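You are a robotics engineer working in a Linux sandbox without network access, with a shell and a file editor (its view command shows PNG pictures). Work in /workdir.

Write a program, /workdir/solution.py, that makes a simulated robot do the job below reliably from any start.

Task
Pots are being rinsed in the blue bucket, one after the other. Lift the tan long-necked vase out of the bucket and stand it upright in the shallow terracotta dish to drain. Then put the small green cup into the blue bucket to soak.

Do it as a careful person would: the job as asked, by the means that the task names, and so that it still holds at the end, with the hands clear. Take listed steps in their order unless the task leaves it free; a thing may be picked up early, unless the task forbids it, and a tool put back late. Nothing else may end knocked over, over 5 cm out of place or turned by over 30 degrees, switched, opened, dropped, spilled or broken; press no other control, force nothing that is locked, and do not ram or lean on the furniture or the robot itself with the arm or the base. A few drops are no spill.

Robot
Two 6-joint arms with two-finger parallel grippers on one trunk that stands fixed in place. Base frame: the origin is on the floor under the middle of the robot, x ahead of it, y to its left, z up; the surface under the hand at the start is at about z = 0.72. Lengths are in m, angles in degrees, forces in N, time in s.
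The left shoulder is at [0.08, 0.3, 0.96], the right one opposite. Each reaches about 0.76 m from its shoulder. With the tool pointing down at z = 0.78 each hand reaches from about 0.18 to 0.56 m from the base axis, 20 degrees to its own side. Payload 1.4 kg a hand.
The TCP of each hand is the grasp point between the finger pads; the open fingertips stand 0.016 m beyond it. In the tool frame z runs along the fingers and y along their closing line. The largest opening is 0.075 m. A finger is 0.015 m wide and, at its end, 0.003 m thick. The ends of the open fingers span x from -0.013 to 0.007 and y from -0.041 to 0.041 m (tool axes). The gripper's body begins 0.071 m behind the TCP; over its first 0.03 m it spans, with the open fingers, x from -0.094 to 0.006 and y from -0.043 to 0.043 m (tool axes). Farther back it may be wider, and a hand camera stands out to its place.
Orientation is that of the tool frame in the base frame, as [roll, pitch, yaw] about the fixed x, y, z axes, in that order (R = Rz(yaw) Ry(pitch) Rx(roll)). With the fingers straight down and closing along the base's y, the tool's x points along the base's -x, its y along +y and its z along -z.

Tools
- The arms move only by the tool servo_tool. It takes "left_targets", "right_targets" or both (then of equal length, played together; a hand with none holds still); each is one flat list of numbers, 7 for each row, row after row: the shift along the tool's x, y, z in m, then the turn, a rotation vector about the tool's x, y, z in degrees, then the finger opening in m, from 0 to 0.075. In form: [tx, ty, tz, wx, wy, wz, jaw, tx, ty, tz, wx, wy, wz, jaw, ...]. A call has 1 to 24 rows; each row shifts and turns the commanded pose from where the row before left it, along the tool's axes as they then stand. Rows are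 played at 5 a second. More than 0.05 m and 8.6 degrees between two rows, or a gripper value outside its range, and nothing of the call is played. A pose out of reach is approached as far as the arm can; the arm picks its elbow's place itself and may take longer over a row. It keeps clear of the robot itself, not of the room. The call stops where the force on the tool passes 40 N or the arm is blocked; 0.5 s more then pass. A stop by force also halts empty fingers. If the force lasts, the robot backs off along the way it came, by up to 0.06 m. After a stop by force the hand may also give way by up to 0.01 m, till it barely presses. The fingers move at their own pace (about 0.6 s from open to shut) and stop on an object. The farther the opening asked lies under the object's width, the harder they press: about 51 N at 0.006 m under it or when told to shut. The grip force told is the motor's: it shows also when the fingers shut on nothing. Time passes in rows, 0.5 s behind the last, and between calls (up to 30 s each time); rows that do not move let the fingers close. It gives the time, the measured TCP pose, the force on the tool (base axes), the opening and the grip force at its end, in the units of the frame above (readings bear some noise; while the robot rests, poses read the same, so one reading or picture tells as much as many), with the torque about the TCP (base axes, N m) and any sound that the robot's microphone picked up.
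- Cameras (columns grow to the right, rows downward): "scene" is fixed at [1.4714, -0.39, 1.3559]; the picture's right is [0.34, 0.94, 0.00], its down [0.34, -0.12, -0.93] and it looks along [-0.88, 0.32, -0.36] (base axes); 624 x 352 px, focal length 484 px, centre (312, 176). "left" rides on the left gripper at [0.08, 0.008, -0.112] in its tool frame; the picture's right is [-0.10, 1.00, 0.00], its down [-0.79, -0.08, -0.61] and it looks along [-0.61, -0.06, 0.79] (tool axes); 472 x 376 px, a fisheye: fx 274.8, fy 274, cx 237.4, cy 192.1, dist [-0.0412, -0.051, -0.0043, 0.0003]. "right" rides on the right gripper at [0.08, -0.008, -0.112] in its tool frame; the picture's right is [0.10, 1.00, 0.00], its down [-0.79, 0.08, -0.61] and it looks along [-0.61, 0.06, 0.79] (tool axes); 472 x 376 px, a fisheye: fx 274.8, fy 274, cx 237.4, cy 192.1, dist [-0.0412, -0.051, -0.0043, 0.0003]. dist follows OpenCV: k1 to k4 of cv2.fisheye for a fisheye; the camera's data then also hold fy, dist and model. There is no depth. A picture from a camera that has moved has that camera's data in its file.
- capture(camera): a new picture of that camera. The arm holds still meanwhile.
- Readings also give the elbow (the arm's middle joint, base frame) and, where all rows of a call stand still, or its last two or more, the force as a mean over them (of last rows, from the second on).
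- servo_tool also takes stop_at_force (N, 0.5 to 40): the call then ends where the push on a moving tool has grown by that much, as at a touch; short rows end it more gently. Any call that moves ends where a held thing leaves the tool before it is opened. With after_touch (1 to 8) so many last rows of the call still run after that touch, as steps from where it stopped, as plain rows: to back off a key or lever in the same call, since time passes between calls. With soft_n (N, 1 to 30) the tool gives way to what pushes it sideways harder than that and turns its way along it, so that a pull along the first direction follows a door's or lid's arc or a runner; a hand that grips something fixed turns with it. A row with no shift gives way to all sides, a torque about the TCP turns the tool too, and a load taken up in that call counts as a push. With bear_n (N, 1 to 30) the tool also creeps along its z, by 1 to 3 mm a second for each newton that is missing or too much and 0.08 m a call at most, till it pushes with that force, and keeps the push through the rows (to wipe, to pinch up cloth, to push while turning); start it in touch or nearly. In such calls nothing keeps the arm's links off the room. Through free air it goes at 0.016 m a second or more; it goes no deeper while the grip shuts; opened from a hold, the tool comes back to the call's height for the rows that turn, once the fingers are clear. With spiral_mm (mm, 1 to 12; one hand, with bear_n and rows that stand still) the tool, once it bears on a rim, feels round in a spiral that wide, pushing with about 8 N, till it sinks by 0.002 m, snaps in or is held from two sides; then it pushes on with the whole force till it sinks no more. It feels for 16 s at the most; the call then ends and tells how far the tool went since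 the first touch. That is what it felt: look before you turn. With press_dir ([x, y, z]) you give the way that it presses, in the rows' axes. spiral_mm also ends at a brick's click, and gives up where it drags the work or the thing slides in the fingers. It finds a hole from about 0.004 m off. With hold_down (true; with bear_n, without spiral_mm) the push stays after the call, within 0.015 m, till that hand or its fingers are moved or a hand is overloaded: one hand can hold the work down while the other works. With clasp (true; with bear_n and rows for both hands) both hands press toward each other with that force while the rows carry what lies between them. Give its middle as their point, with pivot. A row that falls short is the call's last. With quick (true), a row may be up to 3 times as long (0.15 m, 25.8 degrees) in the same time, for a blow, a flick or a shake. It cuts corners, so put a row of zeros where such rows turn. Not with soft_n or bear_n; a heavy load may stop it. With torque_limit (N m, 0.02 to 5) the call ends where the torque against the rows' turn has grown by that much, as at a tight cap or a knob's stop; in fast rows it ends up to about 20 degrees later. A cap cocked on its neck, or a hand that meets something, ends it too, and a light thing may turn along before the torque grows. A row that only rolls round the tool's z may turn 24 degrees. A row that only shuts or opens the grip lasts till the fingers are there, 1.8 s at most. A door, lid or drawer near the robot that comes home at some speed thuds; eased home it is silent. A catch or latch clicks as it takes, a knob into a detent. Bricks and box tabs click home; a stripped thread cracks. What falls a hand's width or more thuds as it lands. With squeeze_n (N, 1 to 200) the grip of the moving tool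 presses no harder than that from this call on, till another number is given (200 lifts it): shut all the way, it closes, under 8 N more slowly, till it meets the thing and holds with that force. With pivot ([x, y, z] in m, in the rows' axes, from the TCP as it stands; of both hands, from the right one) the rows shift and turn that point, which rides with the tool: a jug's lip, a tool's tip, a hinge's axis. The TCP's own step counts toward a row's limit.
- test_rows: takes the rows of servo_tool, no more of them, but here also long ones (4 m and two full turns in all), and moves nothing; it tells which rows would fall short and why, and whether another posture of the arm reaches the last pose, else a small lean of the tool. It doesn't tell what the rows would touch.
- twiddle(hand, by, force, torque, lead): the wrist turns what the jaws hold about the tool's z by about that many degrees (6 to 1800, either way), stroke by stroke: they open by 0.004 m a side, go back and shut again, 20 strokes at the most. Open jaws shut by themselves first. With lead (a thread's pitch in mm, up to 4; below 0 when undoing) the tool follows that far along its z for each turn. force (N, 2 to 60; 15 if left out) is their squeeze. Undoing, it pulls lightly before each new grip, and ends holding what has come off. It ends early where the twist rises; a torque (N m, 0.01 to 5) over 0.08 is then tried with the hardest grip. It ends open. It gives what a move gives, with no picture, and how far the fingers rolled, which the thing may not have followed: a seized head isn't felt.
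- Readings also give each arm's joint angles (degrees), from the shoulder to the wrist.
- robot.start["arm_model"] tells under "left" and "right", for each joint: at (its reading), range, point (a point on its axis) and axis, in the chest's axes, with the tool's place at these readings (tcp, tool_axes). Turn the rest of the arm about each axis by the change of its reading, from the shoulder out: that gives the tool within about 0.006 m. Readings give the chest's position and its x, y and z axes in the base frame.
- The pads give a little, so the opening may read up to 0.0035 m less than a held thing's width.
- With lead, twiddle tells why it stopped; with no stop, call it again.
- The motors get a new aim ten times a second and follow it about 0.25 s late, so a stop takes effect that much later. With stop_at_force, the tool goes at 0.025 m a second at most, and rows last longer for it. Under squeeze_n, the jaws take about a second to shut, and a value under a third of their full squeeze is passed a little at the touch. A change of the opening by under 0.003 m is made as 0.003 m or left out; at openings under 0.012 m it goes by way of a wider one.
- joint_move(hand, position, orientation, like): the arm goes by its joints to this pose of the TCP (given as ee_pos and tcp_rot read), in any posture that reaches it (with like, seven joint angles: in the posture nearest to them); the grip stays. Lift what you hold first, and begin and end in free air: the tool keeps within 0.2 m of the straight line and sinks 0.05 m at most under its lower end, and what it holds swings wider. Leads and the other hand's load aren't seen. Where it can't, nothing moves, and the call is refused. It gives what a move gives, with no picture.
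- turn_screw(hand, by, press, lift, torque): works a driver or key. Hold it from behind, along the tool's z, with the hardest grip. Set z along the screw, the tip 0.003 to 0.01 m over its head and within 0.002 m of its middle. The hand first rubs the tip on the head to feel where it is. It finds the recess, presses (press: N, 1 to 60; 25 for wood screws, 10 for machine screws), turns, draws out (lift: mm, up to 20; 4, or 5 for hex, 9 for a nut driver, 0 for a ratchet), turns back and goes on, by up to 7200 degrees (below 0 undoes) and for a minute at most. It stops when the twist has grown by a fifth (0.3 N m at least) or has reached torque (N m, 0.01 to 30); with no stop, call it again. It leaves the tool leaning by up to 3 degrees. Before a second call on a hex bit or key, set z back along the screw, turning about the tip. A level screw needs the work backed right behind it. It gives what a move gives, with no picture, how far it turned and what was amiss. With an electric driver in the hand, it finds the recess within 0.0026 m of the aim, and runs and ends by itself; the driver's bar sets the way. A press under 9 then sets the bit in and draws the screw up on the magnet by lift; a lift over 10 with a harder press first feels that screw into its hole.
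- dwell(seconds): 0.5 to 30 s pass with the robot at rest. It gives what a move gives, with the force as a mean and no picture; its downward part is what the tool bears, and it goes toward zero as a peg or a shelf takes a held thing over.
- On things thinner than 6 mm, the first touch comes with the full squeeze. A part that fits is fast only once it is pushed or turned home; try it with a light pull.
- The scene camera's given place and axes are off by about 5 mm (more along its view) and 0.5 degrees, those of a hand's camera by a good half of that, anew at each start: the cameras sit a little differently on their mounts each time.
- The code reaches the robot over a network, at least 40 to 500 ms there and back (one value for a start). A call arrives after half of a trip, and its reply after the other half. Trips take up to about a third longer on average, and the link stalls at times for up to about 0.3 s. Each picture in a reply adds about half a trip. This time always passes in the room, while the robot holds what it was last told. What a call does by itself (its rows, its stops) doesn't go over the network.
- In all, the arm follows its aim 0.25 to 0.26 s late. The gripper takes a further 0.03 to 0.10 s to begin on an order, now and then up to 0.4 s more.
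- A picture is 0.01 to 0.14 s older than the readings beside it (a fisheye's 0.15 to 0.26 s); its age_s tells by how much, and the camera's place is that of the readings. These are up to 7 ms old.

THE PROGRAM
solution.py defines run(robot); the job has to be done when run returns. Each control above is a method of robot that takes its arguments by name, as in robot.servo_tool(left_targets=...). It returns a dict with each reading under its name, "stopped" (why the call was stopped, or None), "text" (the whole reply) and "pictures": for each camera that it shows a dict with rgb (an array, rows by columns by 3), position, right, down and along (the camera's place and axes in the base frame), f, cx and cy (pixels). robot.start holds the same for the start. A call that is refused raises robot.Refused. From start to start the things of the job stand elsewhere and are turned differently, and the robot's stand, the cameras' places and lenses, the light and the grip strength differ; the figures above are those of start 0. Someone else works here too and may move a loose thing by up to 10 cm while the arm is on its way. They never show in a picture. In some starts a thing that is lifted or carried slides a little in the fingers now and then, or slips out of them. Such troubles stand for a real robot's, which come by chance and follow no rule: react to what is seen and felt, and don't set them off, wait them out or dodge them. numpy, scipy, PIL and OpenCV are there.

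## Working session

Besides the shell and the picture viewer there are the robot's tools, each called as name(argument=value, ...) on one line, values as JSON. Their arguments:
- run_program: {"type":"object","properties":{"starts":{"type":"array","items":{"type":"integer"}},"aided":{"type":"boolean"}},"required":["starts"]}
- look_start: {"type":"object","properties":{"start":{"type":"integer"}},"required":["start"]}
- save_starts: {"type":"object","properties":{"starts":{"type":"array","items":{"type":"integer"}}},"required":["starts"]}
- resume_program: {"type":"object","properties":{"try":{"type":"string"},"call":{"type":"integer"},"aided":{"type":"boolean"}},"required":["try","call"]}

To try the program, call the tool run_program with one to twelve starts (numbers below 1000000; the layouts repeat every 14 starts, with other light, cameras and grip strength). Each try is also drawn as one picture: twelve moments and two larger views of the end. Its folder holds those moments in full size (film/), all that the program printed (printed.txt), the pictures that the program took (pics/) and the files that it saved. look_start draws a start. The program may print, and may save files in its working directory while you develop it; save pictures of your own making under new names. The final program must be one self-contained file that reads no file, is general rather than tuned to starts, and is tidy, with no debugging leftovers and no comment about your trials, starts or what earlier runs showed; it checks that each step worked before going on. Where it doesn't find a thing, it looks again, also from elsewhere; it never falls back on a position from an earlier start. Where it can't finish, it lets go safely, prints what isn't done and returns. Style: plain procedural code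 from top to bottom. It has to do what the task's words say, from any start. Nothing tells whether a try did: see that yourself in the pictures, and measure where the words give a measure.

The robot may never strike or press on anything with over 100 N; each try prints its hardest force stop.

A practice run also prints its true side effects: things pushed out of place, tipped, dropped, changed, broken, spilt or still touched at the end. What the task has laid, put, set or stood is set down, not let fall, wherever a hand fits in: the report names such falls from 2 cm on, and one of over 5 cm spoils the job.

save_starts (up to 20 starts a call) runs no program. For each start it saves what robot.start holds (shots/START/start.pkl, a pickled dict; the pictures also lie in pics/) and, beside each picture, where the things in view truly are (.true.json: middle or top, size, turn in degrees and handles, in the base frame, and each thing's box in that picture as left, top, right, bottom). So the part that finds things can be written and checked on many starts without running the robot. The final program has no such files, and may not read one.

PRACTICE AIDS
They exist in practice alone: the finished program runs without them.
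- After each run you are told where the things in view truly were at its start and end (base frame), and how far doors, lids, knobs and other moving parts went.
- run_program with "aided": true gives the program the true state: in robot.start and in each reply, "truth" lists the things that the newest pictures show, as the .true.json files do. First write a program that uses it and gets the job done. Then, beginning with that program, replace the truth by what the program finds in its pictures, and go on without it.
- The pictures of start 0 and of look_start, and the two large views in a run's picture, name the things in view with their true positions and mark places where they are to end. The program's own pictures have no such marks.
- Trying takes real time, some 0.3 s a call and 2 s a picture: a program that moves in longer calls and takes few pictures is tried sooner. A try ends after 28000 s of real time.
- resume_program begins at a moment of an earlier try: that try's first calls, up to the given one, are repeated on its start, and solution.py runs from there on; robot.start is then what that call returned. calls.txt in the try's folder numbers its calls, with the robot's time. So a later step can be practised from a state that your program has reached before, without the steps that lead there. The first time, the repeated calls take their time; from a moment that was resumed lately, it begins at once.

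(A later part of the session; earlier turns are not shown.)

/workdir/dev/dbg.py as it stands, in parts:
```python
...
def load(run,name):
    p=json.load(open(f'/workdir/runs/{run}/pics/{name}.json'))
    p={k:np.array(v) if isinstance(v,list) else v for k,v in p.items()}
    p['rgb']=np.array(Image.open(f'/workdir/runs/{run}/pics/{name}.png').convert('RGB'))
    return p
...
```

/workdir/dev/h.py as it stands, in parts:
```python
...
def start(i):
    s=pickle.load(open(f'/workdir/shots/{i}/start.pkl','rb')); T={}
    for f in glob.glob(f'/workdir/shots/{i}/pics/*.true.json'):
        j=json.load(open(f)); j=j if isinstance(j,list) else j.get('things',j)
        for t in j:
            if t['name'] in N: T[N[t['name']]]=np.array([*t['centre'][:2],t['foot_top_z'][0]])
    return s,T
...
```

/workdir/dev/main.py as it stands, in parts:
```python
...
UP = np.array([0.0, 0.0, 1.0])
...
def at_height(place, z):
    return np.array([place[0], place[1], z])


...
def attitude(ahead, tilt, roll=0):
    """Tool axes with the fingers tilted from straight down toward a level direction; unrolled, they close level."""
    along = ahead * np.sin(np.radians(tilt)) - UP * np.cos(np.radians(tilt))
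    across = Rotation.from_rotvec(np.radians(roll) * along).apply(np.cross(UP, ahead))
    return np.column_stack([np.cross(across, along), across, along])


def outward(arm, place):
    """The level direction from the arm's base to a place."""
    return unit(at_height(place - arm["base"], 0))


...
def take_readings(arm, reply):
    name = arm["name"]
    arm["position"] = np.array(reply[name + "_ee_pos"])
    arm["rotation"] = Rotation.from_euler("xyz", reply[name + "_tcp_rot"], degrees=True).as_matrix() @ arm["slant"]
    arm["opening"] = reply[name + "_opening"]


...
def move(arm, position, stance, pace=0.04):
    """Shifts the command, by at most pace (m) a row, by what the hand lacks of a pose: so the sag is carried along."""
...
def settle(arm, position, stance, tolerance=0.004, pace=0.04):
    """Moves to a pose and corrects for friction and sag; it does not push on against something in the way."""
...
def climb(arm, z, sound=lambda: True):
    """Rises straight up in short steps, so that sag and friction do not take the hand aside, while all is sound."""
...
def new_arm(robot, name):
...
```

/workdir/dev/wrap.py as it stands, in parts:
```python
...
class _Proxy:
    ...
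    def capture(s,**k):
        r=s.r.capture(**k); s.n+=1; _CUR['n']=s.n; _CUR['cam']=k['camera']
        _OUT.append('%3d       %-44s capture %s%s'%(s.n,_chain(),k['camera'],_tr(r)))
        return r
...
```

```bash
cd /workdir && dev/tr 019_start37 200 | sed 's/TEXT.*//' | sed -n '/^ *93 /,/^ *121 /p'; echo; dev/tr 019_start37 170 | sed 's/TEXT.*//'| sed -n '/^ *150 /,/^ *162 /p'; dev/tr 019_start37 170 | sed 's/TEXT.*//'| sed -n '/^ *212 /,/^ *229 /p'
```

```text
 93 109.0 lift/climb r 0.625 -0.189 0.899 lag 6 0 24 o0.0478 Fz-4 cup(0.611 -0.184 z0.855 t1)
 grip CUP len 0.0548 ax [ 2. -0.] e0.93 f1.00 d1.1
 95 111.5 lift/climb r 0.626 -0.189 0.932 lag 5 0 17 o0.0467 Fz-2 cup(0.610 -0.184 z0.887 t1)
 grip CUP len 0.0542 ax [ 1.3 -0.2] e0.93 f1.00 d1.1
 97 113.2 lift/climb r 0.626 -0.188 0.946 lag 3 -0 13 o0.0467 Fz-2 cup(0.609 -0.184 z0.900 t1)
 grip CUP len 0.0538 ax [ 1.2 -0.1] e0.89 f1.00 d1.1
 => lift True
 99 114.8 sink_cup/enter_bucket/climb r 0.623 -0.189 0.947 lag 6 0 20 o0.0467 Fz-3 cup(0.611 -0.183 z0.914 t2)
100 115.8 sink_cup/enter_bucket/climb r 0.628 -0.189 0.958 lag 3 0 17 o0.0467 Fz2 cup(0.606 -0.185 z0.910 t1)
101 117.2 sink_cup/enter_bucket/climb r 0.621 -0.189 0.959 lag 9 1 23 o0.0467 Fz-2 cup(0.601 -0.186 z0.922 t2)
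102 118.2 sink_cup/enter_bucket/climb r 0.629 -0.188 0.971 lag 5 1 18 o0.0467 Fz-3 cup(0.602 -0.185 z0.920 t2)
103 122.2 sink_cup/enter_bucket/settle r 0.420 -0.067 0.965 lag 9 8 18 o0.0467 Fz-4 cup(0.351 -0.099 z0.847 t11) STOP stopped in row 14 (right hand): the arm was blocked; the commanded pose is now the
104 sink_cup/enter_bucket/watch_cup/watch_cup capture right cup(0.354 -0.098 z0.849 t11)
 grip CUP len 0.0565 ax [0.8 0.7] e0.92 f1.00 d1.1
 find BUCKET: NONE
 => enter_bucket None
105 127.4 put_back/settle r 0.625 -0.182 0.948 lag -1 -7 -3 o0.0467 Fz2 cup(0.621 -0.174 z0.930 t8) 
106 128.5 put_back/settle r 0.625 -0.189 0.949 lag -3 -7 -8 o0.0466 Fz-4 cup(0.607 -0.184 z0.904 t4) 
107 129.5 put_back/settle r 0.623 -0.191 0.946 lag -3 -5 -9 o0.0466 Fz-6 cup(0.606 -0.186 z0.901 t4) 
108 130.9 put_back/lower r 0.622 -0.189 0.925 lag -2 -5 -13 o0.0464 Fz-0 cup(0.607 -0.186 z0.881 t7) 
109 132.3 put_back/lower r 0.625 -0.189 0.901 lag -3 -5 -14 o0.0464 Fz1 cup(0.610 -0.185 z0.858 t6) 
110 133.8 put_back/lower r 0.625 -0.189 0.878 lag -5 -5 -16 o0.0464 Fz1 cup(0.610 -0.185 z0.834 t7) 
111 135.3 put_back/lower r 0.623 -0.189 0.850 lag -5 -5 -13 o0.0464 Fz-0 cup(0.609 -0.186 z0.807 t6) 
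112 136.7 put_back/lower r 0.625 -0.189 0.826 lag -7 -6 -14 o0.0464 Fz1 cup(0.611 -0.185 z0.783 t6) 
113 138.1 put_back/lower r 0.625 -0.188 0.801 lag -8 -6 -15 o0.0464 Fz-0 cup(0.611 -0.185 z0.759 t6) 
114 139.3 put_back/lower r 0.623 -0.188 0.785 lag -8 -7 -14 o0.0464 Fz-0 cup(0.609 -0.185 z0.742 t7) 
115 140.4 put_back/lower r 0.620 -0.189 0.777 lag -5 -7 -12 o0.0464 Fz-0 cup(0.606 -0.186 z0.734 t6) 
116 141.4 put_back/lower r 0.624 -0.189 0.772 lag -6 -7 -13 o0.0464 Fz1 cup(0.610 -0.185 z0.730 t7) 
117 142.4 put_back/lower r 0.626 -0.188 0.771 lag -8 -7 -16 o0.0464 Fz1 cup(0.612 -0.185 z0.728 t7) 
 => lower 0.006
118 144.1 put_back/let_go/set_jaw r 0.626 -0.188 0.770 lag -8 -8 -16 o0.0750 Fz2 cup(0.619 -0.183 z0.720 t0) 
119 146.5 put_back/let_go r 0.585 -0.198 0.850 lag -7 -6 -5 o0.0750 Fz-2 
120 148.5 park/travel r 0.584 -0.199 1.007 lag -6 -5 -12 o0.0750 Fz-0 
121 151.9 park/travel/settle r 0.299 -0.369 1.013 lag -8 -4 -4 o0.0750 Fz2 

150 185.7 lift/climb r 0.634 -0.190 0.905 lag -3 -5 7 o0.0469 Fz-2 cup(0.616 -0.186 z0.857 t2) 
 grip CUP len 0.0561 ax [1.5 1. ] e0.93 f1.00 d1.1
152 187.8 lift/climb r 0.636 -0.189 0.948 lag -4 -5 -11 o0.0469 Fz1 cup(0.620 -0.185 z0.907 t2) 
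153 lift/climb/watch_cup/watch_cup capture right cup(0.617 -0.185 z0.903 t1)
 grip CUP len 0.0565 ax [-1. 1.] e0.86 f1.00 d1.1
 => lift True
154 189.3 sink_cup/enter_bucket/climb r 0.628 -0.191 0.935 lag 4 -3 9 o0.0469 Fz-1 cup(0.617 -0.185 z0.909 t1) 
155 190.1 sink_cup/enter_bucket/climb r 0.631 -0.190 0.941 lag 8 -2 12 o0.0469 Fz-2 cup(0.616 -0.186 z0.912 t2) 
156 190.9 sink_cup/enter_bucket/climb r 0.635 -0.190 0.959 lag 10 -2 2 o0.0469 Fz-2 cup(0.605 -0.188 z0.898 t1) 
157 191.8 sink_cup/enter_bucket/climb r 0.636 -0.189 0.967 lag 10 -3 2 o0.0469 Fz-0 cup(0.612 -0.186 z0.904 t1) 
158 195.2 sink_cup/enter_bucket/settle r 0.417 -0.066 0.945 lag 16 6 24 o0.0469 Fz-5 cup(0.361 -0.090 z0.845 t11) 
159 196.4 sink_cup/enter_bucket/settle r 0.421 -0.062 0.967 lag 17 5 24 o0.0469 Fz-5 cup(0.397 -0.063 z0.910 t2) tub(0.442 -0.027 z0.720 t0) 
160 sink_cup/enter_bucket/watch_cup/watch_cup capture right cup(0.398 -0.062 z0.912 t2)
 grip CUP len 0.0576 ax [0.7 1.9] e0.91 f0.99 d1.1
 find BUCKET: [ 0.469 -0.023 0.726] err [28. 5. 6.] ax [0.5 0.5] e0.94 f0.89 d1.7
 => level_by [ 0.471 -0.021 0.727]
161 199.2 sink_cup/enter_bucket/settle r 0.485 -0.008 0.972 lag 16 3 11 o0.0469 Fz-4 cup(0.469 -0.004 z0.927 t2) 
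162 200.2 sink_cup/enter_bucket/settle r 0.485 -0.009 0.961 lag 16 2 9 o0.0469 Fz-1 cup(0.468 -0.004 z0.916 t1) 
212 260.2 sink_cup/enter_bucket/climb r 0.479 -0.023 0.938 lag 16 4 23 o0.0467 Fz-4 cup(0.462 -0.018 z0.891 t4) 
213 261.5 sink_cup/enter_bucket/climb r 0.478 -0.023 0.952 lag 17 4 24 o0.0467 Fz-3 cup(0.462 -0.019 z0.905 t4) 
214 263.2 sink_cup/enter_bucket/settle r 0.425 -0.058 0.961 lag 16 4 17 o0.0467 Fz-0 cup(0.409 -0.054 z0.915 t5) 
 grip CUP len 0.0568 ax [-2.3 2.2] e0.91 f1.00 d1.1
 find BUCKET: [ 0.459 -0.033 0.706] err [ 14. -6. -14.] ax [1. 0.3] e0.87 f0.85 d2.7
 => level_by [ 0.463 -0.032 0.707]
216 265.5 sink_cup/enter_bucket/settle r 0.476 -0.021 0.944 lag 17 2 12 o0.0467 Fz-2 cup(0.459 -0.016 z0.898 t4) 
 grip CUP len 0.0561 ax [-2.8 2. ] e0.91 f1.00 d1.1
 find BUCKET: [ 0.468 -0.034 0.707] err [ 22. -6. -13.] ax [-0.3 0.6] e0.81 f0.97 d2.2
 => level_by [ 0.467 -0.031 0.707]
218 267.9 sink_cup/enter_bucket/settle r 0.480 -0.020 0.883 lag 16 1 6 o0.0467 Fz-0 cup(0.462 -0.014 z0.837 t4) 
 grip CUP len 0.0561 ax [-2.5 1.6] e0.86 f1.00 d1.1
 find BUCKET: [ 0.466 -0.032 0.707] err [ 19. -6. -13.] ax [-0.5 -0.7] e0.93 f0.75 d1.3
 => level_by [ 0.464 -0.035 0.707]
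 => enter_bucket [ 0.464 -0.034 0.707]
220 270.1 sink_cup/lower r 0.476 -0.024 0.856 lag 18 -1 8 o0.0467 Fz0 cup(0.458 -0.018 z0.811 t4) 
221 271.5 sink_cup/lower r 0.479 -0.025 0.832 lag 17 -2 7 o0.0467 Fz1 cup(0.461 -0.020 z0.787 t4) 
222 273.0 sink_cup/lower r 0.477 -0.026 0.808 lag 17 -1 6 o0.0467 Fz-0 cup(0.460 -0.021 z0.762 t4) 
223 274.2 sink_cup/lower r 0.475 -0.027 0.788 lag 19 1 8 o0.0467 Fz1 cup(0.458 -0.022 z0.742 t4) 
224 275.2 sink_cup/lower r 0.477 -0.026 0.783 lag 20 1 6 o0.0467 Fz3 cup(0.460 -0.021 z0.738 t4) tub(0.448 -0.028 z0.720 t0) 
225 276.5 sink_cup/lower r 0.482 -0.023 0.784 lag 16 -1 1 o0.0467 Fz3 cup(0.464 -0.018 z0.738 t5) tub(0.450 -0.027 z0.719 t1) 
226 277.5 sink_cup/lower r 0.482 -0.023 0.784 lag 12 -3 -4 o0.0467 Fz5 
 => lower 0.016
227 279.1 sink_cup/set_jaw r 0.481 -0.024 0.778 lag 13 -3 2 o0.0525 Fz1 cup(0.481 -0.009 z0.724 t0) tub(0.457 -0.023 z0.720 t0) 
228 280.1 sink_cup/climb r 0.479 -0.025 0.779 lag 15 -2 8 o0.0527 Fz-0 
229 281.2 sink_cup/climb r 0.479 -0.025 0.779 lag 17 -0 16 o0.0527 Fz-2 
```

```bash
cd /workdir && ls runs/019_start37/pics | tr '\n' ' ' | cut -c1-1500; ls runs/019_start37 runs/019_start37/film; sed -n 95,108p runs/019_start37/calls.txt; dev/tr 019_start37 400 | grep -E "^ *103 "; cat runs/019_start37/pics/104_right.json; python3 - <<'E'
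import pickle
s=pickle.load(open('/workdir/shots/0/start.pkl','rb'))
import pprint; pprint.pprint(s['arm_model']['right'],width=160,compact=True)
E
```

```text
000_left.json 000_left.png 000_right.json 000_right.png 000_scene.json 000_scene.png 001_scene.json 001_scene.png 002_scene.json 002_scene.png 005_left.json 005_left.png 007_scene.json 007_scene.png 009_left.json 009_left.png 013_left.json 013_left.png 016_left.json 016_left.png 027_left.json 027_left.png 029_left.json 029_left.png 032_left.json 032_left.png 034_left.json 034_left.png 036_left.json 036_left.png 038_left.json 038_left.png 041_left.json 041_left.png 043_left.json 043_left.png 047_left.json 047_left.png 048_scene.json 048_scene.png 050_left.json 050_left.png 051_scene.json 051_scene.png 071_left.json 071_left.png 074_scene.json 074_scene.png 075_scene.json 075_scene.png 078_right.json 078_right.png 082_right.json 082_right.png 084_right.json 084_right.png 087_right.json 087_right.png 090_right.json 090_right.png 101_right.json 101_right.png 103_right.json 103_right.png 106_right.json 106_right.png 108_right.json 108_right.png 110_right.json 110_right.png 113_right.json 113_right.png 115_right.json 115_right.png 122_right.json 122_right.png 144_scene.json 144_scene.png 145_scene.json 145_scene.png 148_right.json 148_right.png 153_right.json 153_right.png 155_right.json 155_right.png 157_right.json 157_right.png 167_right.json 167_right.png 170_right.json 170_right.png 172_right.json 172_right.png 174_right.json 174_right.png 176_right.json 176_right.png 178_right.json 178_right.png 186_right.json 186_right.png 190_right.json 190_right.png 192_right.json 192_right
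runs/019_start37:
calls.txt
film
film.png
log.pkl
pics
printed.txt
solution.py
trace.txt

runs/019_start37/film:
00_0s.png
01_7s.png
02_32s.png
03_50s.png
04_74s.png
05_88s.png
06_111s.png
07_142s.png
08_162s.png
09_200s.png
10_249s.png
11_299s.png
95 111.5 s servo_tool
96 111.6 s capture
97 113.2 s servo_tool
98 113.5 s capture
99 114.8 s servo_tool
100 115.8 s servo_tool
101 117.2 s servo_tool
102 118.2 s servo_tool
103 122.2 s servo_tool
104 122.3 s capture
105 127.4 s servo_tool
106 128.5 s servo_tool
107 129.5 s servo_tool
108 130.9 s servo_tool
103 122.2 sink_cup/enter_bucket/settle r 0.420 -0.067 0.965 lag 9 8 18 o0.0467 Fz-4 cup(0.351 -0.099 z0.847 t11) STOP stopped in row 14 (right hand): the arm was blocked; the commanded pose is now the measured one TEXT ['stops so far: 1', 'stopped in row 14 (right hand): the arm was blocked; the commanded pose is now the measured one']
{'at': [0.28, 26.78, 0.0, 93.24, 59.71, 90.38, -0.34],
 'axis': [[0.0, 0.0, 1.0], [-0.005, 1.0, 0.0], [0.0, 0.0, 0.0], [-0.005, 1.0, 0.0], [-0.005, 1.0, 0.0], [-1.0, -0.005, -0.0048], [0.0048, -0.0066, -1.0]],
 'point': [[0.06, -0.3, -0.0409], [0.08, -0.2999, 0.0], [0.08, -0.2999, 0.0], [0.199, -0.2993, 0.2357], [0.4411, -0.2981, 0.1651], [0.481, -0.2979, 0.0912],
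           [0.4416, -0.2983, 0.0558]],
 'range': [[-148.0, 173.0], [-88.0, 118.0], [0.0, 0.0], [2.0, 175.0], [-88.0, 88.0], [2.0, 178.0], [-118.0, 118.0]],
 'slides': [False, False, False, False, False, False, False],
 'tcp': [0.3983, -0.2997, -0.0754],
 'tool_axes': [[-0.9999, -0.0109, -0.0048], [-0.0108, 0.9999, -0.0067], [0.0048, -0.0066, -1.0]]}cat: runs/019_start37/pics/104_right.json: No such file or directory
```

```bash
cd /workdir && cat > solution.py <<'E'
import numpy as np
def show(r,tag):
    c=[t for t in r.get('truth') or [] if t['name']=='green cup']
    print(tag,r['t'],r['right_ee_pos'],r['right_tcp_rot'],r.get('right_joint angles'),r['right_wrist_force'],(c[0]['centre'],c[0]['tilt']) if c else '')
def run(robot):
    show(robot.start,'s')
    for i in range(14): show(robot.capture(camera='scene'),'c')
    for i in range(3): show(robot.dwell(seconds=1.1),'d')
    for i in range(6): show(robot.capture(camera='scene'),'c')
E
```

```text
(no output)
```

resume_program(try="019_start37", call=103, aided=true)

```text
start 37: the program crashed; ended at 122 s after 1 calls; force stops 0; side effects: green cup is still touched; picture: runs/020_start37/film.png
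truly, at the start (base frame, m): long-necked vase middle [0.442, -0.032, 0.829], turned -90.0 degrees; terracotta dish middle [0.571, 0.198, 0.74], turned -57.0 degrees; green cup middle [0.612, -0.182, 0.751], turned 45.0 degrees; small slop tub middle [0.442, -0.03, 0.795], turned -90.0 degrees; wooden rib middle [0.425, -0.449, 0.723], turned -90.0 degrees; rubber kidney rib middle [0.621, -0.282, 0.723], turned -110.0 degrees; wooden modeling stick middle [0.587, -0.44, 0.724], turned -85.0 degrees; water pail middle [0.728, 0.358, 0.907], turned -90.0 degrees; banding wheel head middle [0.722, -0.47, 0.796], turned to -0.0 degrees (shut 0.0, open 360.0); banding wheel middle [0.722, -0.47, 0.749], turned -90.0 degrees; throwing sponge middle [0.68, -0.04, 0.732]; wheel speed knob middle [0.722, 0.565, 0.836], turned to 0.0 degrees (shut 0.0, open 200.0)
truly, at the end (base frame, m): long-necked vase middle [0.561, 0.197, 0.831], turned -58.0 degrees; terracotta dish middle [0.571, 0.198, 0.74], turned -57.0 degrees; green cup middle [0.356, -0.096, 0.889], turned 73.0 degrees; small slop tub middle [0.441, -0.029, 0.795], turned -89.0 degrees; throwing sponge middle [0.68, -0.04, 0.732]; rubber kidney rib middle [0.621, -0.282, 0.723], turned -110.0 degrees; wooden rib middle [0.425, -0.449, 0.723], turned -90.0 degrees; water pail middle [0.728, 0.358, 0.907], turned -90.0 degrees
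truly, parts that move: banding wheel head turns from 0 (shut) to 360 (open) degrees: -0 at the start, -0 to -0 on the way, -0 at the end; wheel speed knob turns from 0 (shut) to 200 (open) degrees: 0 at the start, 0 to 0 on the way, 0 at the end; mister trigger turns from 0 (shut) to 20 (open) degrees: -0 at the start, -0 to -0 on the way, -0 at the end
s 122.2 [0.4198, -0.0672, 0.9646] [-177.9, 33.4, -145.7] [33.7, 13.7, 0.0, 96.2, 36.7, 91.8, -0.5] [-5.0, -4.1, -4.2] ([0.351, -0.099, 0.884], 11)
Traceback (most recent call last):
  File "solution.py", line 7, in run
    for i in range(14): show(robot.capture(camera='scene'),'c')
                        ~~~~^^^^^^^^^^^^^^^^^^^^^^^^^^^^^^^^^^^
  File "solution.py", line 4, in show
    print(tag,r['t'],r['right_ee_pos'],r['right_tcp_rot'],r.get('right_joint angles'),r['right_wrist_force'],(c[0]['centre'],c[0]['tilt']) if c else '')
              ~^^^^^
KeyError: 't'
```

```bash
cd /workdir && cat > solution.py <<'E'
import numpy as np
def show(r,tag):
    c=[t for t in r.get('truth') or [] if t['name']=='green cup']
    print(tag,r.get('t'),r.get('right_ee_pos'),r.get('right_tcp_rot'),r.get('right_joint angles'),r.get('right_wrist_force'),(c[0]['centre'],c[0]['tilt']) if c else '')
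def run(robot):
    show(robot.start,'s')
    for i in range(16):
        r=robot.capture(camera='right'); show(r,'c %s'%r['pictures']['right']['position'].round(3))
    for i in range(4): show(robot.dwell(seconds=1.1),'d')
    for i in range(6): show(robot.capture(camera='scene'),'c')
E
```

```text
(no output)
```

resume_program(try="019_start37", call=103, aided=true)

```text
start 37: the program ran to its end; ended at 133 s after 26 calls; force stops 0; side effects: green cup is still touched; picture: runs/021_start37/film.png
truly, at the start (base frame, m): long-necked vase middle [0.442, -0.032, 0.829], turned -90.0 degrees; terracotta dish middle [0.571, 0.198, 0.74], turned -57.0 degrees; green cup middle [0.612, -0.182, 0.751], turned 45.0 degrees; small slop tub middle [0.442, -0.03, 0.795], turned -90.0 degrees; wooden rib middle [0.425, -0.449, 0.723], turned -90.0 degrees; rubber kidney rib middle [0.621, -0.282, 0.723], turned -110.0 degrees; wooden modeling stick middle [0.587, -0.44, 0.724], turned -85.0 degrees; water pail middle [0.728, 0.358, 0.907], turned -90.0 degrees; banding wheel head middle [0.722, -0.47, 0.796], turned to -0.0 degrees (shut 0.0, open 360.0); banding wheel middle [0.722, -0.47, 0.749], turned -90.0 degrees; throwing sponge middle [0.68, -0.04, 0.732]; wheel speed knob middle [0.722, 0.565, 0.836], turned to 0.0 degrees (shut 0.0, open 200.0)
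truly, at the end (base frame, m): long-necked vase middle [0.561, 0.197, 0.831], turned -58.0 degrees; terracotta dish middle [0.571, 0.198, 0.74], turned -57.0 degrees; green cup middle [0.406, -0.06, 0.958], turned 74.0 degrees; small slop tub middle [0.441, -0.029, 0.795], turned -89.0 degrees; throwing sponge middle [0.68, -0.04, 0.732]; rubber kidney rib middle [0.621, -0.282, 0.723], turned -110.0 degrees; water pail middle [0.728, 0.358, 0.907], turned -90.0 degrees
truly, parts that move: banding wheel head turns from 0 (shut) to 360 (open) degrees: -0 at the start, -0 to -0 on the way, -0 at the end; wheel speed knob turns from 0 (shut) to 200 (open) degrees: 0 at the start, 0 to 0 on the way, 0 at the end
s 122.2 [0.4197, -0.0672, 0.9645] [-177.9, 33.3, -145.7] [33.7, 13.7, 0.0, 96.2, 36.7, 91.8, -0.5] [-5.0, -4.1, -4.2] ([0.352, -0.099, 0.885], 8)
c [ 0.316 -0.142  1.013] None None None None None ([0.353, -0.098, 0.886], 8)
c [ 0.317 -0.142  1.013] None None None None None ([0.361, -0.093, 0.895], 6)
c [ 0.317 -0.142  1.013] None None None None None ([0.366, -0.089, 0.901], 5)
c [ 0.317 -0.142  1.013] None None None None None ([0.37, -0.086, 0.906], 4)
c [ 0.317 -0.142  1.013] None None None None None ([0.375, -0.083, 0.911], 3)
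c [ 0.317 -0.142  1.013] None None None None None ([0.379, -0.08, 0.917], 2)
c [ 0.317 -0.142  1.013] None None None None None ([0.384, -0.076, 0.923], 1)
c [ 0.317 -0.142  1.013] None None None None None ([0.388, -0.074, 0.929], 0)
c [ 0.317 -0.142  1.013] None None None None None ([0.392, -0.071, 0.934], 1)
c [ 0.317 -0.142  1.013] None None None None None ([0.395, -0.068, 0.94], 2)
c [ 0.316 -0.142  1.013] None None None None None ([0.403, -0.063, 0.952], 4)
c [ 0.318 -0.141  1.015] None None None None None ([0.406, -0.061, 0.956], 5)
c [ 0.318 -0.141  1.015] None None None None None ([0.406, -0.061, 0.957], 5)
c [ 0.318 -0.141  1.015] None None None None None ([0.406, -0.061, 0.957], 5)
c [ 0.318 -0.141  1.015] None None None None None ([0.406, -0.061, 0.957], 5)
c [ 0.318 -0.141  1.015] None None None None None ([0.406, -0.061, 0.957], 5)
d 126.9 [0.4212, -0.0662, 0.967] [-177.9, 33.8, -145.7] [33.7, 13.7, 0.0, 95.9, 36.7, 91.8, -0.5] [-4.2, -3.4, -3.7] ([0.406, -0.061, 0.957], 5)
d 128.7 [0.4213, -0.0661, 0.9672] [-177.9, 33.8, -145.7] [33.7, 13.7, 0.0, 95.8, 36.7, 91.8, -0.5] [-4.0, -2.5, -4.2] ([0.406, -0.061, 0.957], 5)
d 130.4 [0.4214, -0.066, 0.9674] [-177.9, 33.8, -145.7] [33.7, 13.7, 0.0, 95.8, 36.7, 91.8, -0.5] [-3.7, -3.1, -2.9] ([0.406, -0.061, 0.957], 5)
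d 132.1 [0.4215, -0.0659, 0.9675] [-177.9, 33.8, -145.7] [33.7, 13.7, 0.0, 95.8, 36.7, 91.8, -0.5] [-3.8, -3.1, -3.3] ([0.406, -0.06, 0.957], 5)
c None None None None None ([0.406, -0.06, 0.957], 5)
c None None None None None ([0.406, -0.06, 0.957], 5)
c None None None None None ([0.406, -0.06, 0.957], 5)
c None None None None None ([0.406, -0.06, 0.957], 5)
c None None None None None ([0.406, -0.06, 0.957], 5)
c None None None None None ([0.406, -0.06, 0.958], 5)
```

```bash
cd /workdir && cat > dev/t_lib.py <<'E'

def _cup(r,name='green cup'):
    c=[t for t in r.get('truth') or [] if t['name']==name]
    return np.array(c[0]['centre']) if c else np.full(3,np.nan)
class _P:
    def __init__(s,r): s.r=r; s.start=r.start; s.last=r.start
    def servo_tool(s,**k): s.last=s.r.servo_tool(**k); return s.last
    def capture(s,**k): return s.r.capture(**k)
def _arm(robot,name,jaw,stance):
    y=0.3 if name=='left' else -0.3
    arm={'robot':_P(robot),'name':name,'jaw':jaw,'slant':np.eye(3),'stance':stance,'base':np.array([0.06,y,0.96]),'shoulder_out':0.02,
         'length':np.hypot(0.119,0.2357)+np.hypot(0.2421,0.0706),'wrist':np.array([-0.042,0,-0.2407])}
    take_readings(arm,robot.start); arm['aim']=arm['position'],arm['rotation']
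    return arm
def _show(arm,tag,n=5,thing='green cup'):
    r=arm['robot'].last; h=arm['name']; p=arm['position']
    o=[_cup(r,thing)]+[_cup(arm['robot'].capture(camera='scene'),thing) for i in range(n)]
    print(tag,r.get('t'),p.round(3),'J',np.round(r.get(h+'_joint angles',[0]*7))[[1,3,4]],'STOP' if r.get('stopped') else '',' '.join('%.0f/%.0f'%((c-p)[:2]@outward(arm,p)[:2]*1000,(c-p)[2]*1000) for c in o))
E
cat > dev/t1.py <<'E'
def run(robot):
    arm=_arm(robot,'right',0,None); far=arm['position'].copy(); ah=outward(arm,far); arm['stance']=(ah,38)
    near=np.array([0.42,-0.10,0.97]); an=outward(arm,near)
    _show(arm,'start')
    for k in range(4):
        move(arm,arm['position']+0.01*UP,(ah,38),0.015); _show(arm,'up')
    move(arm,near,(an,38),0.03); _show(arm,'in .03',12)
    for pace in (0.03,0.015,0.008):
        settle(arm,at_height(far,0.97),(ah,38),0.008,0.02); _show(arm,'out')
        move(arm,near,(an,38),pace); _show(arm,'in %s'%pace,12)
    for tilt in (55,65):
        settle(arm,at_height(far,0.97),(ah,tilt),0.008,0.02); _show(arm,'out t%d'%tilt)
        move(arm,near,(an,38),0.03); _show(arm,'in',12)
E
cat dev/main.py dev/t_lib.py dev/t1.py > solution.py
```

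```text
(no output)
```

resume_program(try="019_start37", call=97, aided=true)

```text
start 37: the program ran to its end; ended at 195 s after 142 calls; force stops 0; side effects: green cup is still touched; picture: runs/022_start37/film.png
truly, at the start (base frame, m): long-necked vase middle [0.442, -0.032, 0.829], turned -90.0 degrees; terracotta dish middle [0.571, 0.198, 0.74], turned -57.0 degrees; green cup middle [0.612, -0.182, 0.751], turned 45.0 degrees; small slop tub middle [0.442, -0.03, 0.795], turned -90.0 degrees; wooden rib middle [0.425, -0.449, 0.723], turned -90.0 degrees; rubber kidney rib middle [0.621, -0.282, 0.723], turned -110.0 degrees; wooden modeling stick middle [0.587, -0.44, 0.724], turned -85.0 degrees; water pail middle [0.728, 0.358, 0.907], turned -90.0 degrees; banding wheel head middle [0.722, -0.47, 0.796], turned to -0.0 degrees (shut 0.0, open 360.0); banding wheel middle [0.722, -0.47, 0.749], turned -90.0 degrees; throwing sponge middle [0.68, -0.04, 0.732]; wheel speed knob middle [0.722, 0.565, 0.836], turned to 0.0 degrees (shut 0.0, open 200.0)
truly, at the end (base frame, m): long-necked vase middle [0.561, 0.197, 0.831], turned -58.0 degrees; terracotta dish middle [0.571, 0.198, 0.74], turned -57.0 degrees; green cup middle [0.407, -0.099, 0.964], turned 72.0 degrees; small slop tub middle [0.441, -0.029, 0.795], turned -89.0 degrees; throwing sponge middle [0.68, -0.04, 0.732]; rubber kidney rib middle [0.621, -0.282, 0.723], turned -110.0 degrees; wooden rib middle [0.425, -0.449, 0.723], turned -90.0 degrees
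truly, parts that move: banding wheel head turns from 0 (shut) to 360 (open) degrees: -0 at the start, -0 to -0 on the way, -0 at the end; wheel speed knob turns from 0 (shut) to 200 (open) degrees: 0 at the start, 0 to 0 on the way, 0 at the end; mister trigger turns from 0 (shut) to 20 (open) degrees: -0 at the start, -0 to -0 on the way, -0 at the end
start 113.2 [ 0.626 -0.188  0.946] J [55. 36. 56.]  -16/-14 -16/-14 -16/-14 -16/-14 -16/-14 -16/-14
up 115.7 [ 0.619 -0.189  0.942] J [47. 52. 45.]  -17/-18 -14/-13 -11/-8 -11/-8 -11/-8 -11/-8
up 117.8 [ 0.624 -0.189  0.964] J [44. 52. 43.]  -11/-11 -11/-11 -11/-11 -11/-11 -11/-11 -12/-11
up 119.8 [ 0.624 -0.189  0.986] J [46. 45. 49.]  -12/-11 -12/-11 -12/-11 -12/-11 -12/-11 -12/-11
up 122.0 [ 0.624 -0.189  0.983] J [46. 46. 48.]  -12/-11 -12/-11 -12/-11 -12/-11 -12/-11 -12/-11
in .03 126.3 [ 0.422 -0.102  0.971] J [  6. 106.  30.]  -10/-10 -10/-10 -10/-10 -10/-10 -10/-10 -10/-10 -10/-10 -10/-10 -10/-10 -10/-10 -10/-10 -10/-10 -10/-10
out 133.8 [ 0.626 -0.188  0.972] J [48. 44. 50.]  -13/-12 -13/-12 -13/-12 -13/-12 -13/-12 -13/-12
in 0.03 137.9 [ 0.424 -0.104  0.957] J [  8. 107.  29.]  -11/-8 -11/-8 -11/-8 -11/-8 -11/-8 -11/-8 -11/-8 -11/-8 -11/-8 -11/-8 -11/-8 -11/-8 -11/-9
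out 145.8 [ 0.626 -0.188  0.972] J [48. 44. 50.]  -14/-8 -14/-9 -14/-9 -14/-9 -14/-9 -14/-9
in 0.015 152.1 [ 0.422 -0.103  0.959] J [  8. 106.  29.]  -10/-7 -10/-7 -10/-7 -10/-7 -10/-7 -10/-7 -10/-7 -10/-7 -10/-7 -10/-7 -10/-7 -10/-7 -10/-7
out 159.7 [ 0.626 -0.188  0.968] J [49. 44. 50.]  -16/-6 -16/-6 -16/-6 -16/-6 -16/-6 -16/-7
in 0.008 170.9 [ 0.423 -0.102  0.958] J [  8. 106.  29.]  -12/-4 -12/-4 -12/-4 -12/-4 -12/-4 -13/-4 -13/-4 -13/-4 -13/-4 -13/-4 -13/-4 -13/-4 -13/-4
out t55 178.3 [ 0.626 -0.188  0.97 ] J [31. 82. 12.]  -12/-3 -12/-3 -12/-3 -12/-3 -12/-3 -12/-3
in 182.4 [ 0.425 -0.103  0.965] J [  7. 106.  28.]  -12/-3 -12/-3 -12/-3 -12/-3 -12/-3 -12/-3 -12/-3 -12/-3 -12/-3 -12/-3 -12/-3 -12/-3 -12/-3
out t65 188.9 [ 0.62  -0.185  0.973] J [26. 96. -6.]  -12/-0 -12/-0 -12/-0 -12/-0 -12/-0 -12/-0
in 192.7 [ 0.426 -0.101  0.964] J [  7. 107.  27.]  -15/-0 -15/-0 -15/-0 -15/-0 -15/-0 -15/-0 -15/-0 -15/-0 -15/-0 -15/-0 -16/-0 -16/-0 -16/-0
```

```bash
cd /workdir/dev && cat > e18.py <<'E'
from h import *
class R: pass
def tilt(arm,p,least,k):
    ahead=m.outward(arm,p)
    for t in range(least,91):
        w=p+m.attitude(ahead,t)@arm['wrist']
        if np.linalg.norm(w-arm['base']-arm['shoulder_out']*m.outward(arm,w))<k*arm['length']: break
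    return t
for i in range(14):
    s,T=start(i); r=R(); r.start=s; L,Rr=m.new_arm(r,'left'),m.new_arm(r,'right')
    K=(0.965,0.94,0.92,0.90)
    print(i,'cup',T['cup'][:2],[tilt(Rr,T['cup']+0.055*m.UP,20,k) for k in K],'high',[tilt(Rr,T['cup']+0.25*m.UP,20,k) for k in K],'tub',[tilt(Rr,m.at_height(T['tub']+0.016*m.outward(Rr,T['tub']),0.97),10,k) for k in K],
      'vase',[tilt(L,m.at_height(T['vase'],1.1),20,k) for k in K],'dish',[tilt(L,m.at_height(T['dish'],1.1),20,k) for k in K])
print(L['length'],L['wrist'],L['base'])
E
python3 e18.py
```

```text
0 cup [ 0.608 -0.14 ] [24, 27, 30, 32] high [37, 40, 43, 45] tub [18, 22, 24, 27] vase [42, 45, 48, 50] dish [26, 30, 32, 35]
1 cup [ 0.641 -0.112] [34, 37, 39, 42] high [46, 49, 51, 54] tub [24, 27, 30, 32] vase [40, 44, 46, 49] dish [20, 20, 23, 26]
2 cup [ 0.583 -0.138] [20, 22, 24, 26] high [32, 35, 38, 40] tub [27, 30, 32, 35] vase [39, 42, 44, 47] dish [20, 20, 22, 25]
3 cup [ 0.651 -0.124] [35, 38, 41, 44] high [47, 50, 53, 55] tub [50, 53, 56, 59] vase [49, 52, 54, 57] dish [51, 54, 56, 59]
4 cup [ 0.689 -0.122] [45, 48, 51, 55] high [55, 59, 61, 64] tub [43, 46, 48, 51] vase [54, 57, 59, 62] dish [31, 34, 37, 40]
5 cup [ 0.603 -0.163] [22, 25, 27, 29] high [35, 38, 40, 43] tub [11, 15, 17, 20] vase [48, 51, 53, 55] dish [34, 37, 40, 42]
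6 cup [ 0.604 -0.227] [20, 22, 24, 27] high [33, 36, 38, 41] tub [34, 37, 39, 42] vase [46, 49, 52, 54] dish [29, 32, 35, 38]
7 cup [ 0.563 -0.106] [20, 20, 22, 25] high [31, 34, 36, 39] tub [16, 19, 22, 25] vase [29, 33, 36, 38] dish [20, 21, 24, 27]
8 cup [ 0.68  -0.141] [41, 44, 47, 50] high [52, 55, 58, 61] tub [19, 22, 24, 27] vase [43, 46, 48, 51] dish [28, 31, 34, 37]
9 cup [ 0.612 -0.182] [23, 26, 28, 31] high [36, 39, 41, 44] tub [19, 22, 25, 27] vase [43, 46, 48, 51] dish [45, 48, 51, 53]
10 cup [ 0.564 -0.145] [20, 20, 20, 22] high [28, 31, 34, 36] tub [14, 18, 20, 23] vase [39, 43, 45, 48] dish [31, 35, 37, 40]
11 cup [ 0.568 -0.155] [20, 20, 20, 22] high [28, 31, 34, 36] tub [20, 23, 26, 28] vase [44, 47, 50, 52] dish [29, 33, 35, 38]
12 cup [ 0.609 -0.227] [20, 23, 25, 28] high [34, 37, 39, 42] tub [35, 38, 41, 43] vase [45, 48, 51, 53] dish [35, 39, 41, 44]
13 cup [ 0.618 -0.117] [28, 31, 34, 36] high [41, 44, 46, 49] tub [32, 35, 37, 40] vase [48, 51, 54, 56] dish [49, 52, 55, 57]
0.5162884675136029 [-0.04401672  0.0005341  -0.24035369] [0.06   0.2998 0.96  ]
```

```bash
cd /workdir && cat > dev/t1.py <<'E'
def run(robot):
    global tilt_to_reach, play
    arm=_arm(robot,'right',0,None); far=arm['position'].copy(); ah=outward(arm,far); arm['stance']=(ah,38)
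    near=np.array([0.424,-0.063,0.965]); an=outward(arm,near)
    pl=play; out=[]
    def play(a,rows,**k):
        ok=pl(a,rows,**k); r=a['robot'].last; p=a['position']; c=_cup(r)
        out.append('%.0f:%.0f/%.0f%s'%(r['right_joint angles'][3],(c-p)[:2]@outward(a,p)[:2]*1000,(c-p)[2]*1000,'' if ok else 'STOP')); return ok
    for k,up in ((0.965,0),(0.98,0),(0.95,0.04),(0.965,0),(0.98,0),(0.95,0.04),(0.965,0),(0.95,0.04)):
        def tilt_to_reach(arm,position,ahead,least,roll=0):
            for tilt in range(least,81):
                wrist=position+attitude(ahead,tilt,roll)@arm['wrist']+up*UP
                if np.linalg.norm(wrist-arm['base']-arm['shoulder_out']*outward(arm,wrist))<k*arm['length']: break
            return tilt
        settle(arm,at_height(far,0.95),(ah,38),0.008,0.02); move(arm,at_height(far,0.86),(ah,38),0.02); out.append('|')
        climb(arm,0.94); climb(arm,0.97); out.append('|')
        move(arm,near,(an,38),0.03); print(k,up,' '.join(out)); out.clear()
        play(arm,[[0]*6]*8); out.clear()
E
cat dev/main.py dev/t_lib.py dev/t1.py > solution.py
```

```text
(no output)
```

resume_program(try="019_start37", call=97, aided=true)

```text
start 37: the program ran to its end; ended at 320 s after 129 calls; force stops 0; side effects: green cup is still touched; picture: runs/023_start37/film.png
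truly, at the start (base frame, m): long-necked vase middle [0.442, -0.032, 0.829], turned -90.0 degrees; terracotta dish middle [0.571, 0.198, 0.74], turned -57.0 degrees; green cup middle [0.612, -0.182, 0.751], turned 45.0 degrees; small slop tub middle [0.442, -0.03, 0.795], turned -90.0 degrees; wooden rib middle [0.425, -0.449, 0.723], turned -90.0 degrees; rubber kidney rib middle [0.621, -0.282, 0.723], turned -110.0 degrees; wooden modeling stick middle [0.587, -0.44, 0.724], turned -85.0 degrees; water pail middle [0.728, 0.358, 0.907], turned -90.0 degrees; banding wheel head middle [0.722, -0.47, 0.796], turned to -0.0 degrees (shut 0.0, open 360.0); banding wheel middle [0.722, -0.47, 0.749], turned -90.0 degrees; throwing sponge middle [0.68, -0.04, 0.732]; wheel speed knob middle [0.722, 0.565, 0.836], turned to 0.0 degrees (shut 0.0, open 200.0)
truly, at the end (base frame, m): long-necked vase middle [0.561, 0.197, 0.831], turned -58.0 degrees; terracotta dish middle [0.571, 0.198, 0.74], turned -57.0 degrees; green cup middle [0.398, -0.067, 0.988], turned 79.0 degrees; small slop tub middle [0.441, -0.029, 0.795], turned -89.0 degrees; throwing sponge middle [0.68, -0.04, 0.732]; rubber kidney rib middle [0.621, -0.282, 0.723], turned -110.0 degrees
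truly, parts that move: banding wheel head turns from 0 (shut) to 360 (open) degrees: -0 at the start, -0 to -0 on the way, -0 at the end; wheel speed knob turns from 0 (shut) to 200 (open) degrees: 0 at the start, 0 to 0 on the way, 0 at the end; mister trigger turns from 0 (shut) to 20 (open) degrees: -0 at the start, -0 to -0 on the way, -0 at the end
0.965 0 54:-19/-21 49:-12/-11 50:-12/-10 51:-12/-11 66:-12/-10 | 66:-12/-10 66:-12/-11 65:-12/-11 64:-12/-11 64:-12/-11 60:-12/-11 54:-12/-11 50:-13/-11 47:-13/-11 43:-14/-12 | 102:-10/-10
0.98 0 51:-13/-11 50:-12/-11 67:-13/-6 | 67:-13/-6 64:-13/-7 64:-13/-7 64:-13/-6 64:-13/-7 59:-13/-6 53:-14/-7 52:-14/-7 50:-13/-7 47:-14/-6 42:-14/-8 | 101:-13/-3
0.95 0.04 62:-14/-4 62:-14/-4 67:-15/-4 | 65:-15/-4 64:-15/-4 64:-15/-4 62:-15/-5 63:-15/-4 61:-15/-4 60:-15/-4 60:-14/-4 61:-14/-4 61:-14/-3 62:-14/-4 | 101:-12/-3
0.965 0 51:-16/-4 50:-16/-5 66:-15/-4 | 66:-15/-4 65:-15/-4 65:-15/-4 64:-15/-5 63:-16/-4 59:-15/-4 53:-16/-5 52:-15/-5 47:-15/-5 45:-16/-5 44:-15/-5 | 101:-13/-3
0.98 0 51:-15/-5 51:-16/-5 66:-15/-4 | 66:-16/-4 64:-15/-4 63:-15/-4 63:-15/-4 63:-15/-4 60:-15/-5 53:-15/-5 51:-16/-5 49:-16/-5 44:-16/-5 42:-17/-6 | 101:-17/1
0.95 0.04 62:-21/3 61:-21/2 66:-21/3 | 66:-21/3 65:-21/3 64:-22/3 64:-21/3 63:-22/3 60:-21/2 60:-21/2 62:-21/3 62:-21/2 62:-20/2 62:-21/2 62:-20/2 | 100:-18/3
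0.965 0 51:-22/2 51:-22/2 66:-21/3 | 66:-21/3 65:-21/3 65:-21/2 64:-21/2 63:-22/2 59:-21/2 53:-22/2 50:-22/2 48:-22/2 46:-22/2 43:-22/2 | 101:-18/4
0.95 0.04 61:-21/2 61:-24/5 67:-30/11 | 66:-30/11 64:-30/11 64:-30/11 64:-30/11 61:-30/11 60:-30/10 61:-30/10 62:-30/10 62:-30/9 62:-31/10 | 100:-30/14
```

```bash
cd /workdir && sed -i 's/for k,up in ((0.965,0).*/for k,up in ((0.98,0),(1.0,0),(0.965,0),(0.95,0.04),(0.99,0),(0.955,0.02)):/; s/(ah,38)/(ah,30)/g' dev/t1.py && cat dev/main.py dev/t_lib.py dev/t1.py > solution.py
```

```text
(no output)
```

resume_program(try="019_start37", call=97, aided=true)

```text
start 37: the program ran to its end; ended at 260 s after 89 calls; force stops 0; side effects: green cup is still touched; picture: runs/024_start37/film.png
truly, at the start (base frame, m): long-necked vase middle [0.442, -0.032, 0.829], turned -90.0 degrees; terracotta dish middle [0.571, 0.198, 0.74], turned -57.0 degrees; green cup middle [0.612, -0.182, 0.751], turned 45.0 degrees; small slop tub middle [0.442, -0.03, 0.795], turned -90.0 degrees; wooden rib middle [0.425, -0.449, 0.723], turned -90.0 degrees; rubber kidney rib middle [0.621, -0.282, 0.723], turned -110.0 degrees; wooden modeling stick middle [0.587, -0.44, 0.724], turned -85.0 degrees; water pail middle [0.728, 0.358, 0.907], turned -90.0 degrees; banding wheel head middle [0.722, -0.47, 0.796], turned to -0.0 degrees (shut 0.0, open 360.0); banding wheel middle [0.722, -0.47, 0.749], turned -90.0 degrees; throwing sponge middle [0.68, -0.04, 0.732]; wheel speed knob middle [0.722, 0.565, 0.836], turned to 0.0 degrees (shut 0.0, open 200.0)
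truly, at the end (base frame, m): long-necked vase middle [0.561, 0.197, 0.831], turned -58.0 degrees; terracotta dish middle [0.571, 0.198, 0.74], turned -57.0 degrees; green cup middle [0.393, -0.075, 0.985], turned 75.0 degrees; small slop tub middle [0.441, -0.027, 0.795], turned -90.0 degrees; throwing sponge middle [0.68, -0.04, 0.732]; rubber kidney rib middle [0.621, -0.282, 0.723], turned -110.0 degrees; water pail middle [0.728, 0.358, 0.907], turned -90.0 degrees
truly, parts that move: banding wheel head turns from 0 (shut) to 360 (open) degrees: -0 at the start, -0 to -0 on the way, -0 at the end; wheel speed knob turns from 0 (shut) to 200 (open) degrees: 0 at the start, 0 to 0 on the way, 0 at the end; mister trigger turns from 0 (shut) to 20 (open) degrees: -0 at the start, -0 to -0 on the way, -0 at the end
0.98 0 38:-15/-11 48:-14/-9 | 40:-15/-11 38:-17/-11 38:-18/-12 36:-18/-12 36:-18/-13 38:-16/-12 38:-16/-11 33:-16/-11 42:-15/-12 37:-15/-11 | 102:-10/-8
1.0 0 18:11/45 21:1/41STOP 50:-49/-42 | 38:-20/-6 37:-21/-6 38:-21/-6 40:-20/-5 32:-17/1 25:-21/3 17:-25/-4 17:-31/-29 | 105:-58/-43STOP
0.965 0 42:-23/2 45:-22/1 47:-24/2 | 47:-23/1 45:-24/2 45:-23/1 43:-24/1 45:-23/1 44:-23/1 44:-23/1 45:-22/1 46:-22/1 44:-23/1 | 100:-29/9
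0.95 0.04 62:-33/8 62:-32/8 56:-33/9 | 57:-32/10 58:-32/9 60:-32/10 59:-32/10 59:-32/8 60:-32/8 61:-32/8 62:-32/8 63:-32/8 64:-33/8 | 101:-32/11
0.99 0 28:-22/51 31:-43/13 34:-42/13 47:-38/16 | 44:-39/16 40:-39/16 32:-41/14 33:-42/14 34:-42/13 31:-43/13 34:-43/13 35:-42/12 26:-41/17 | 104:-61/-16
0.955 0.02 51:-39/13 53:-39/13 51:-37/16 | 52:-37/16 54:-37/16 54:-37/16 54:-37/15 50:-37/15 53:-37/15 56:-38/14 54:-38/14 52:-39/14 54:-38/14 55:-39/13 55:-39/14 | 101:-36/15
```

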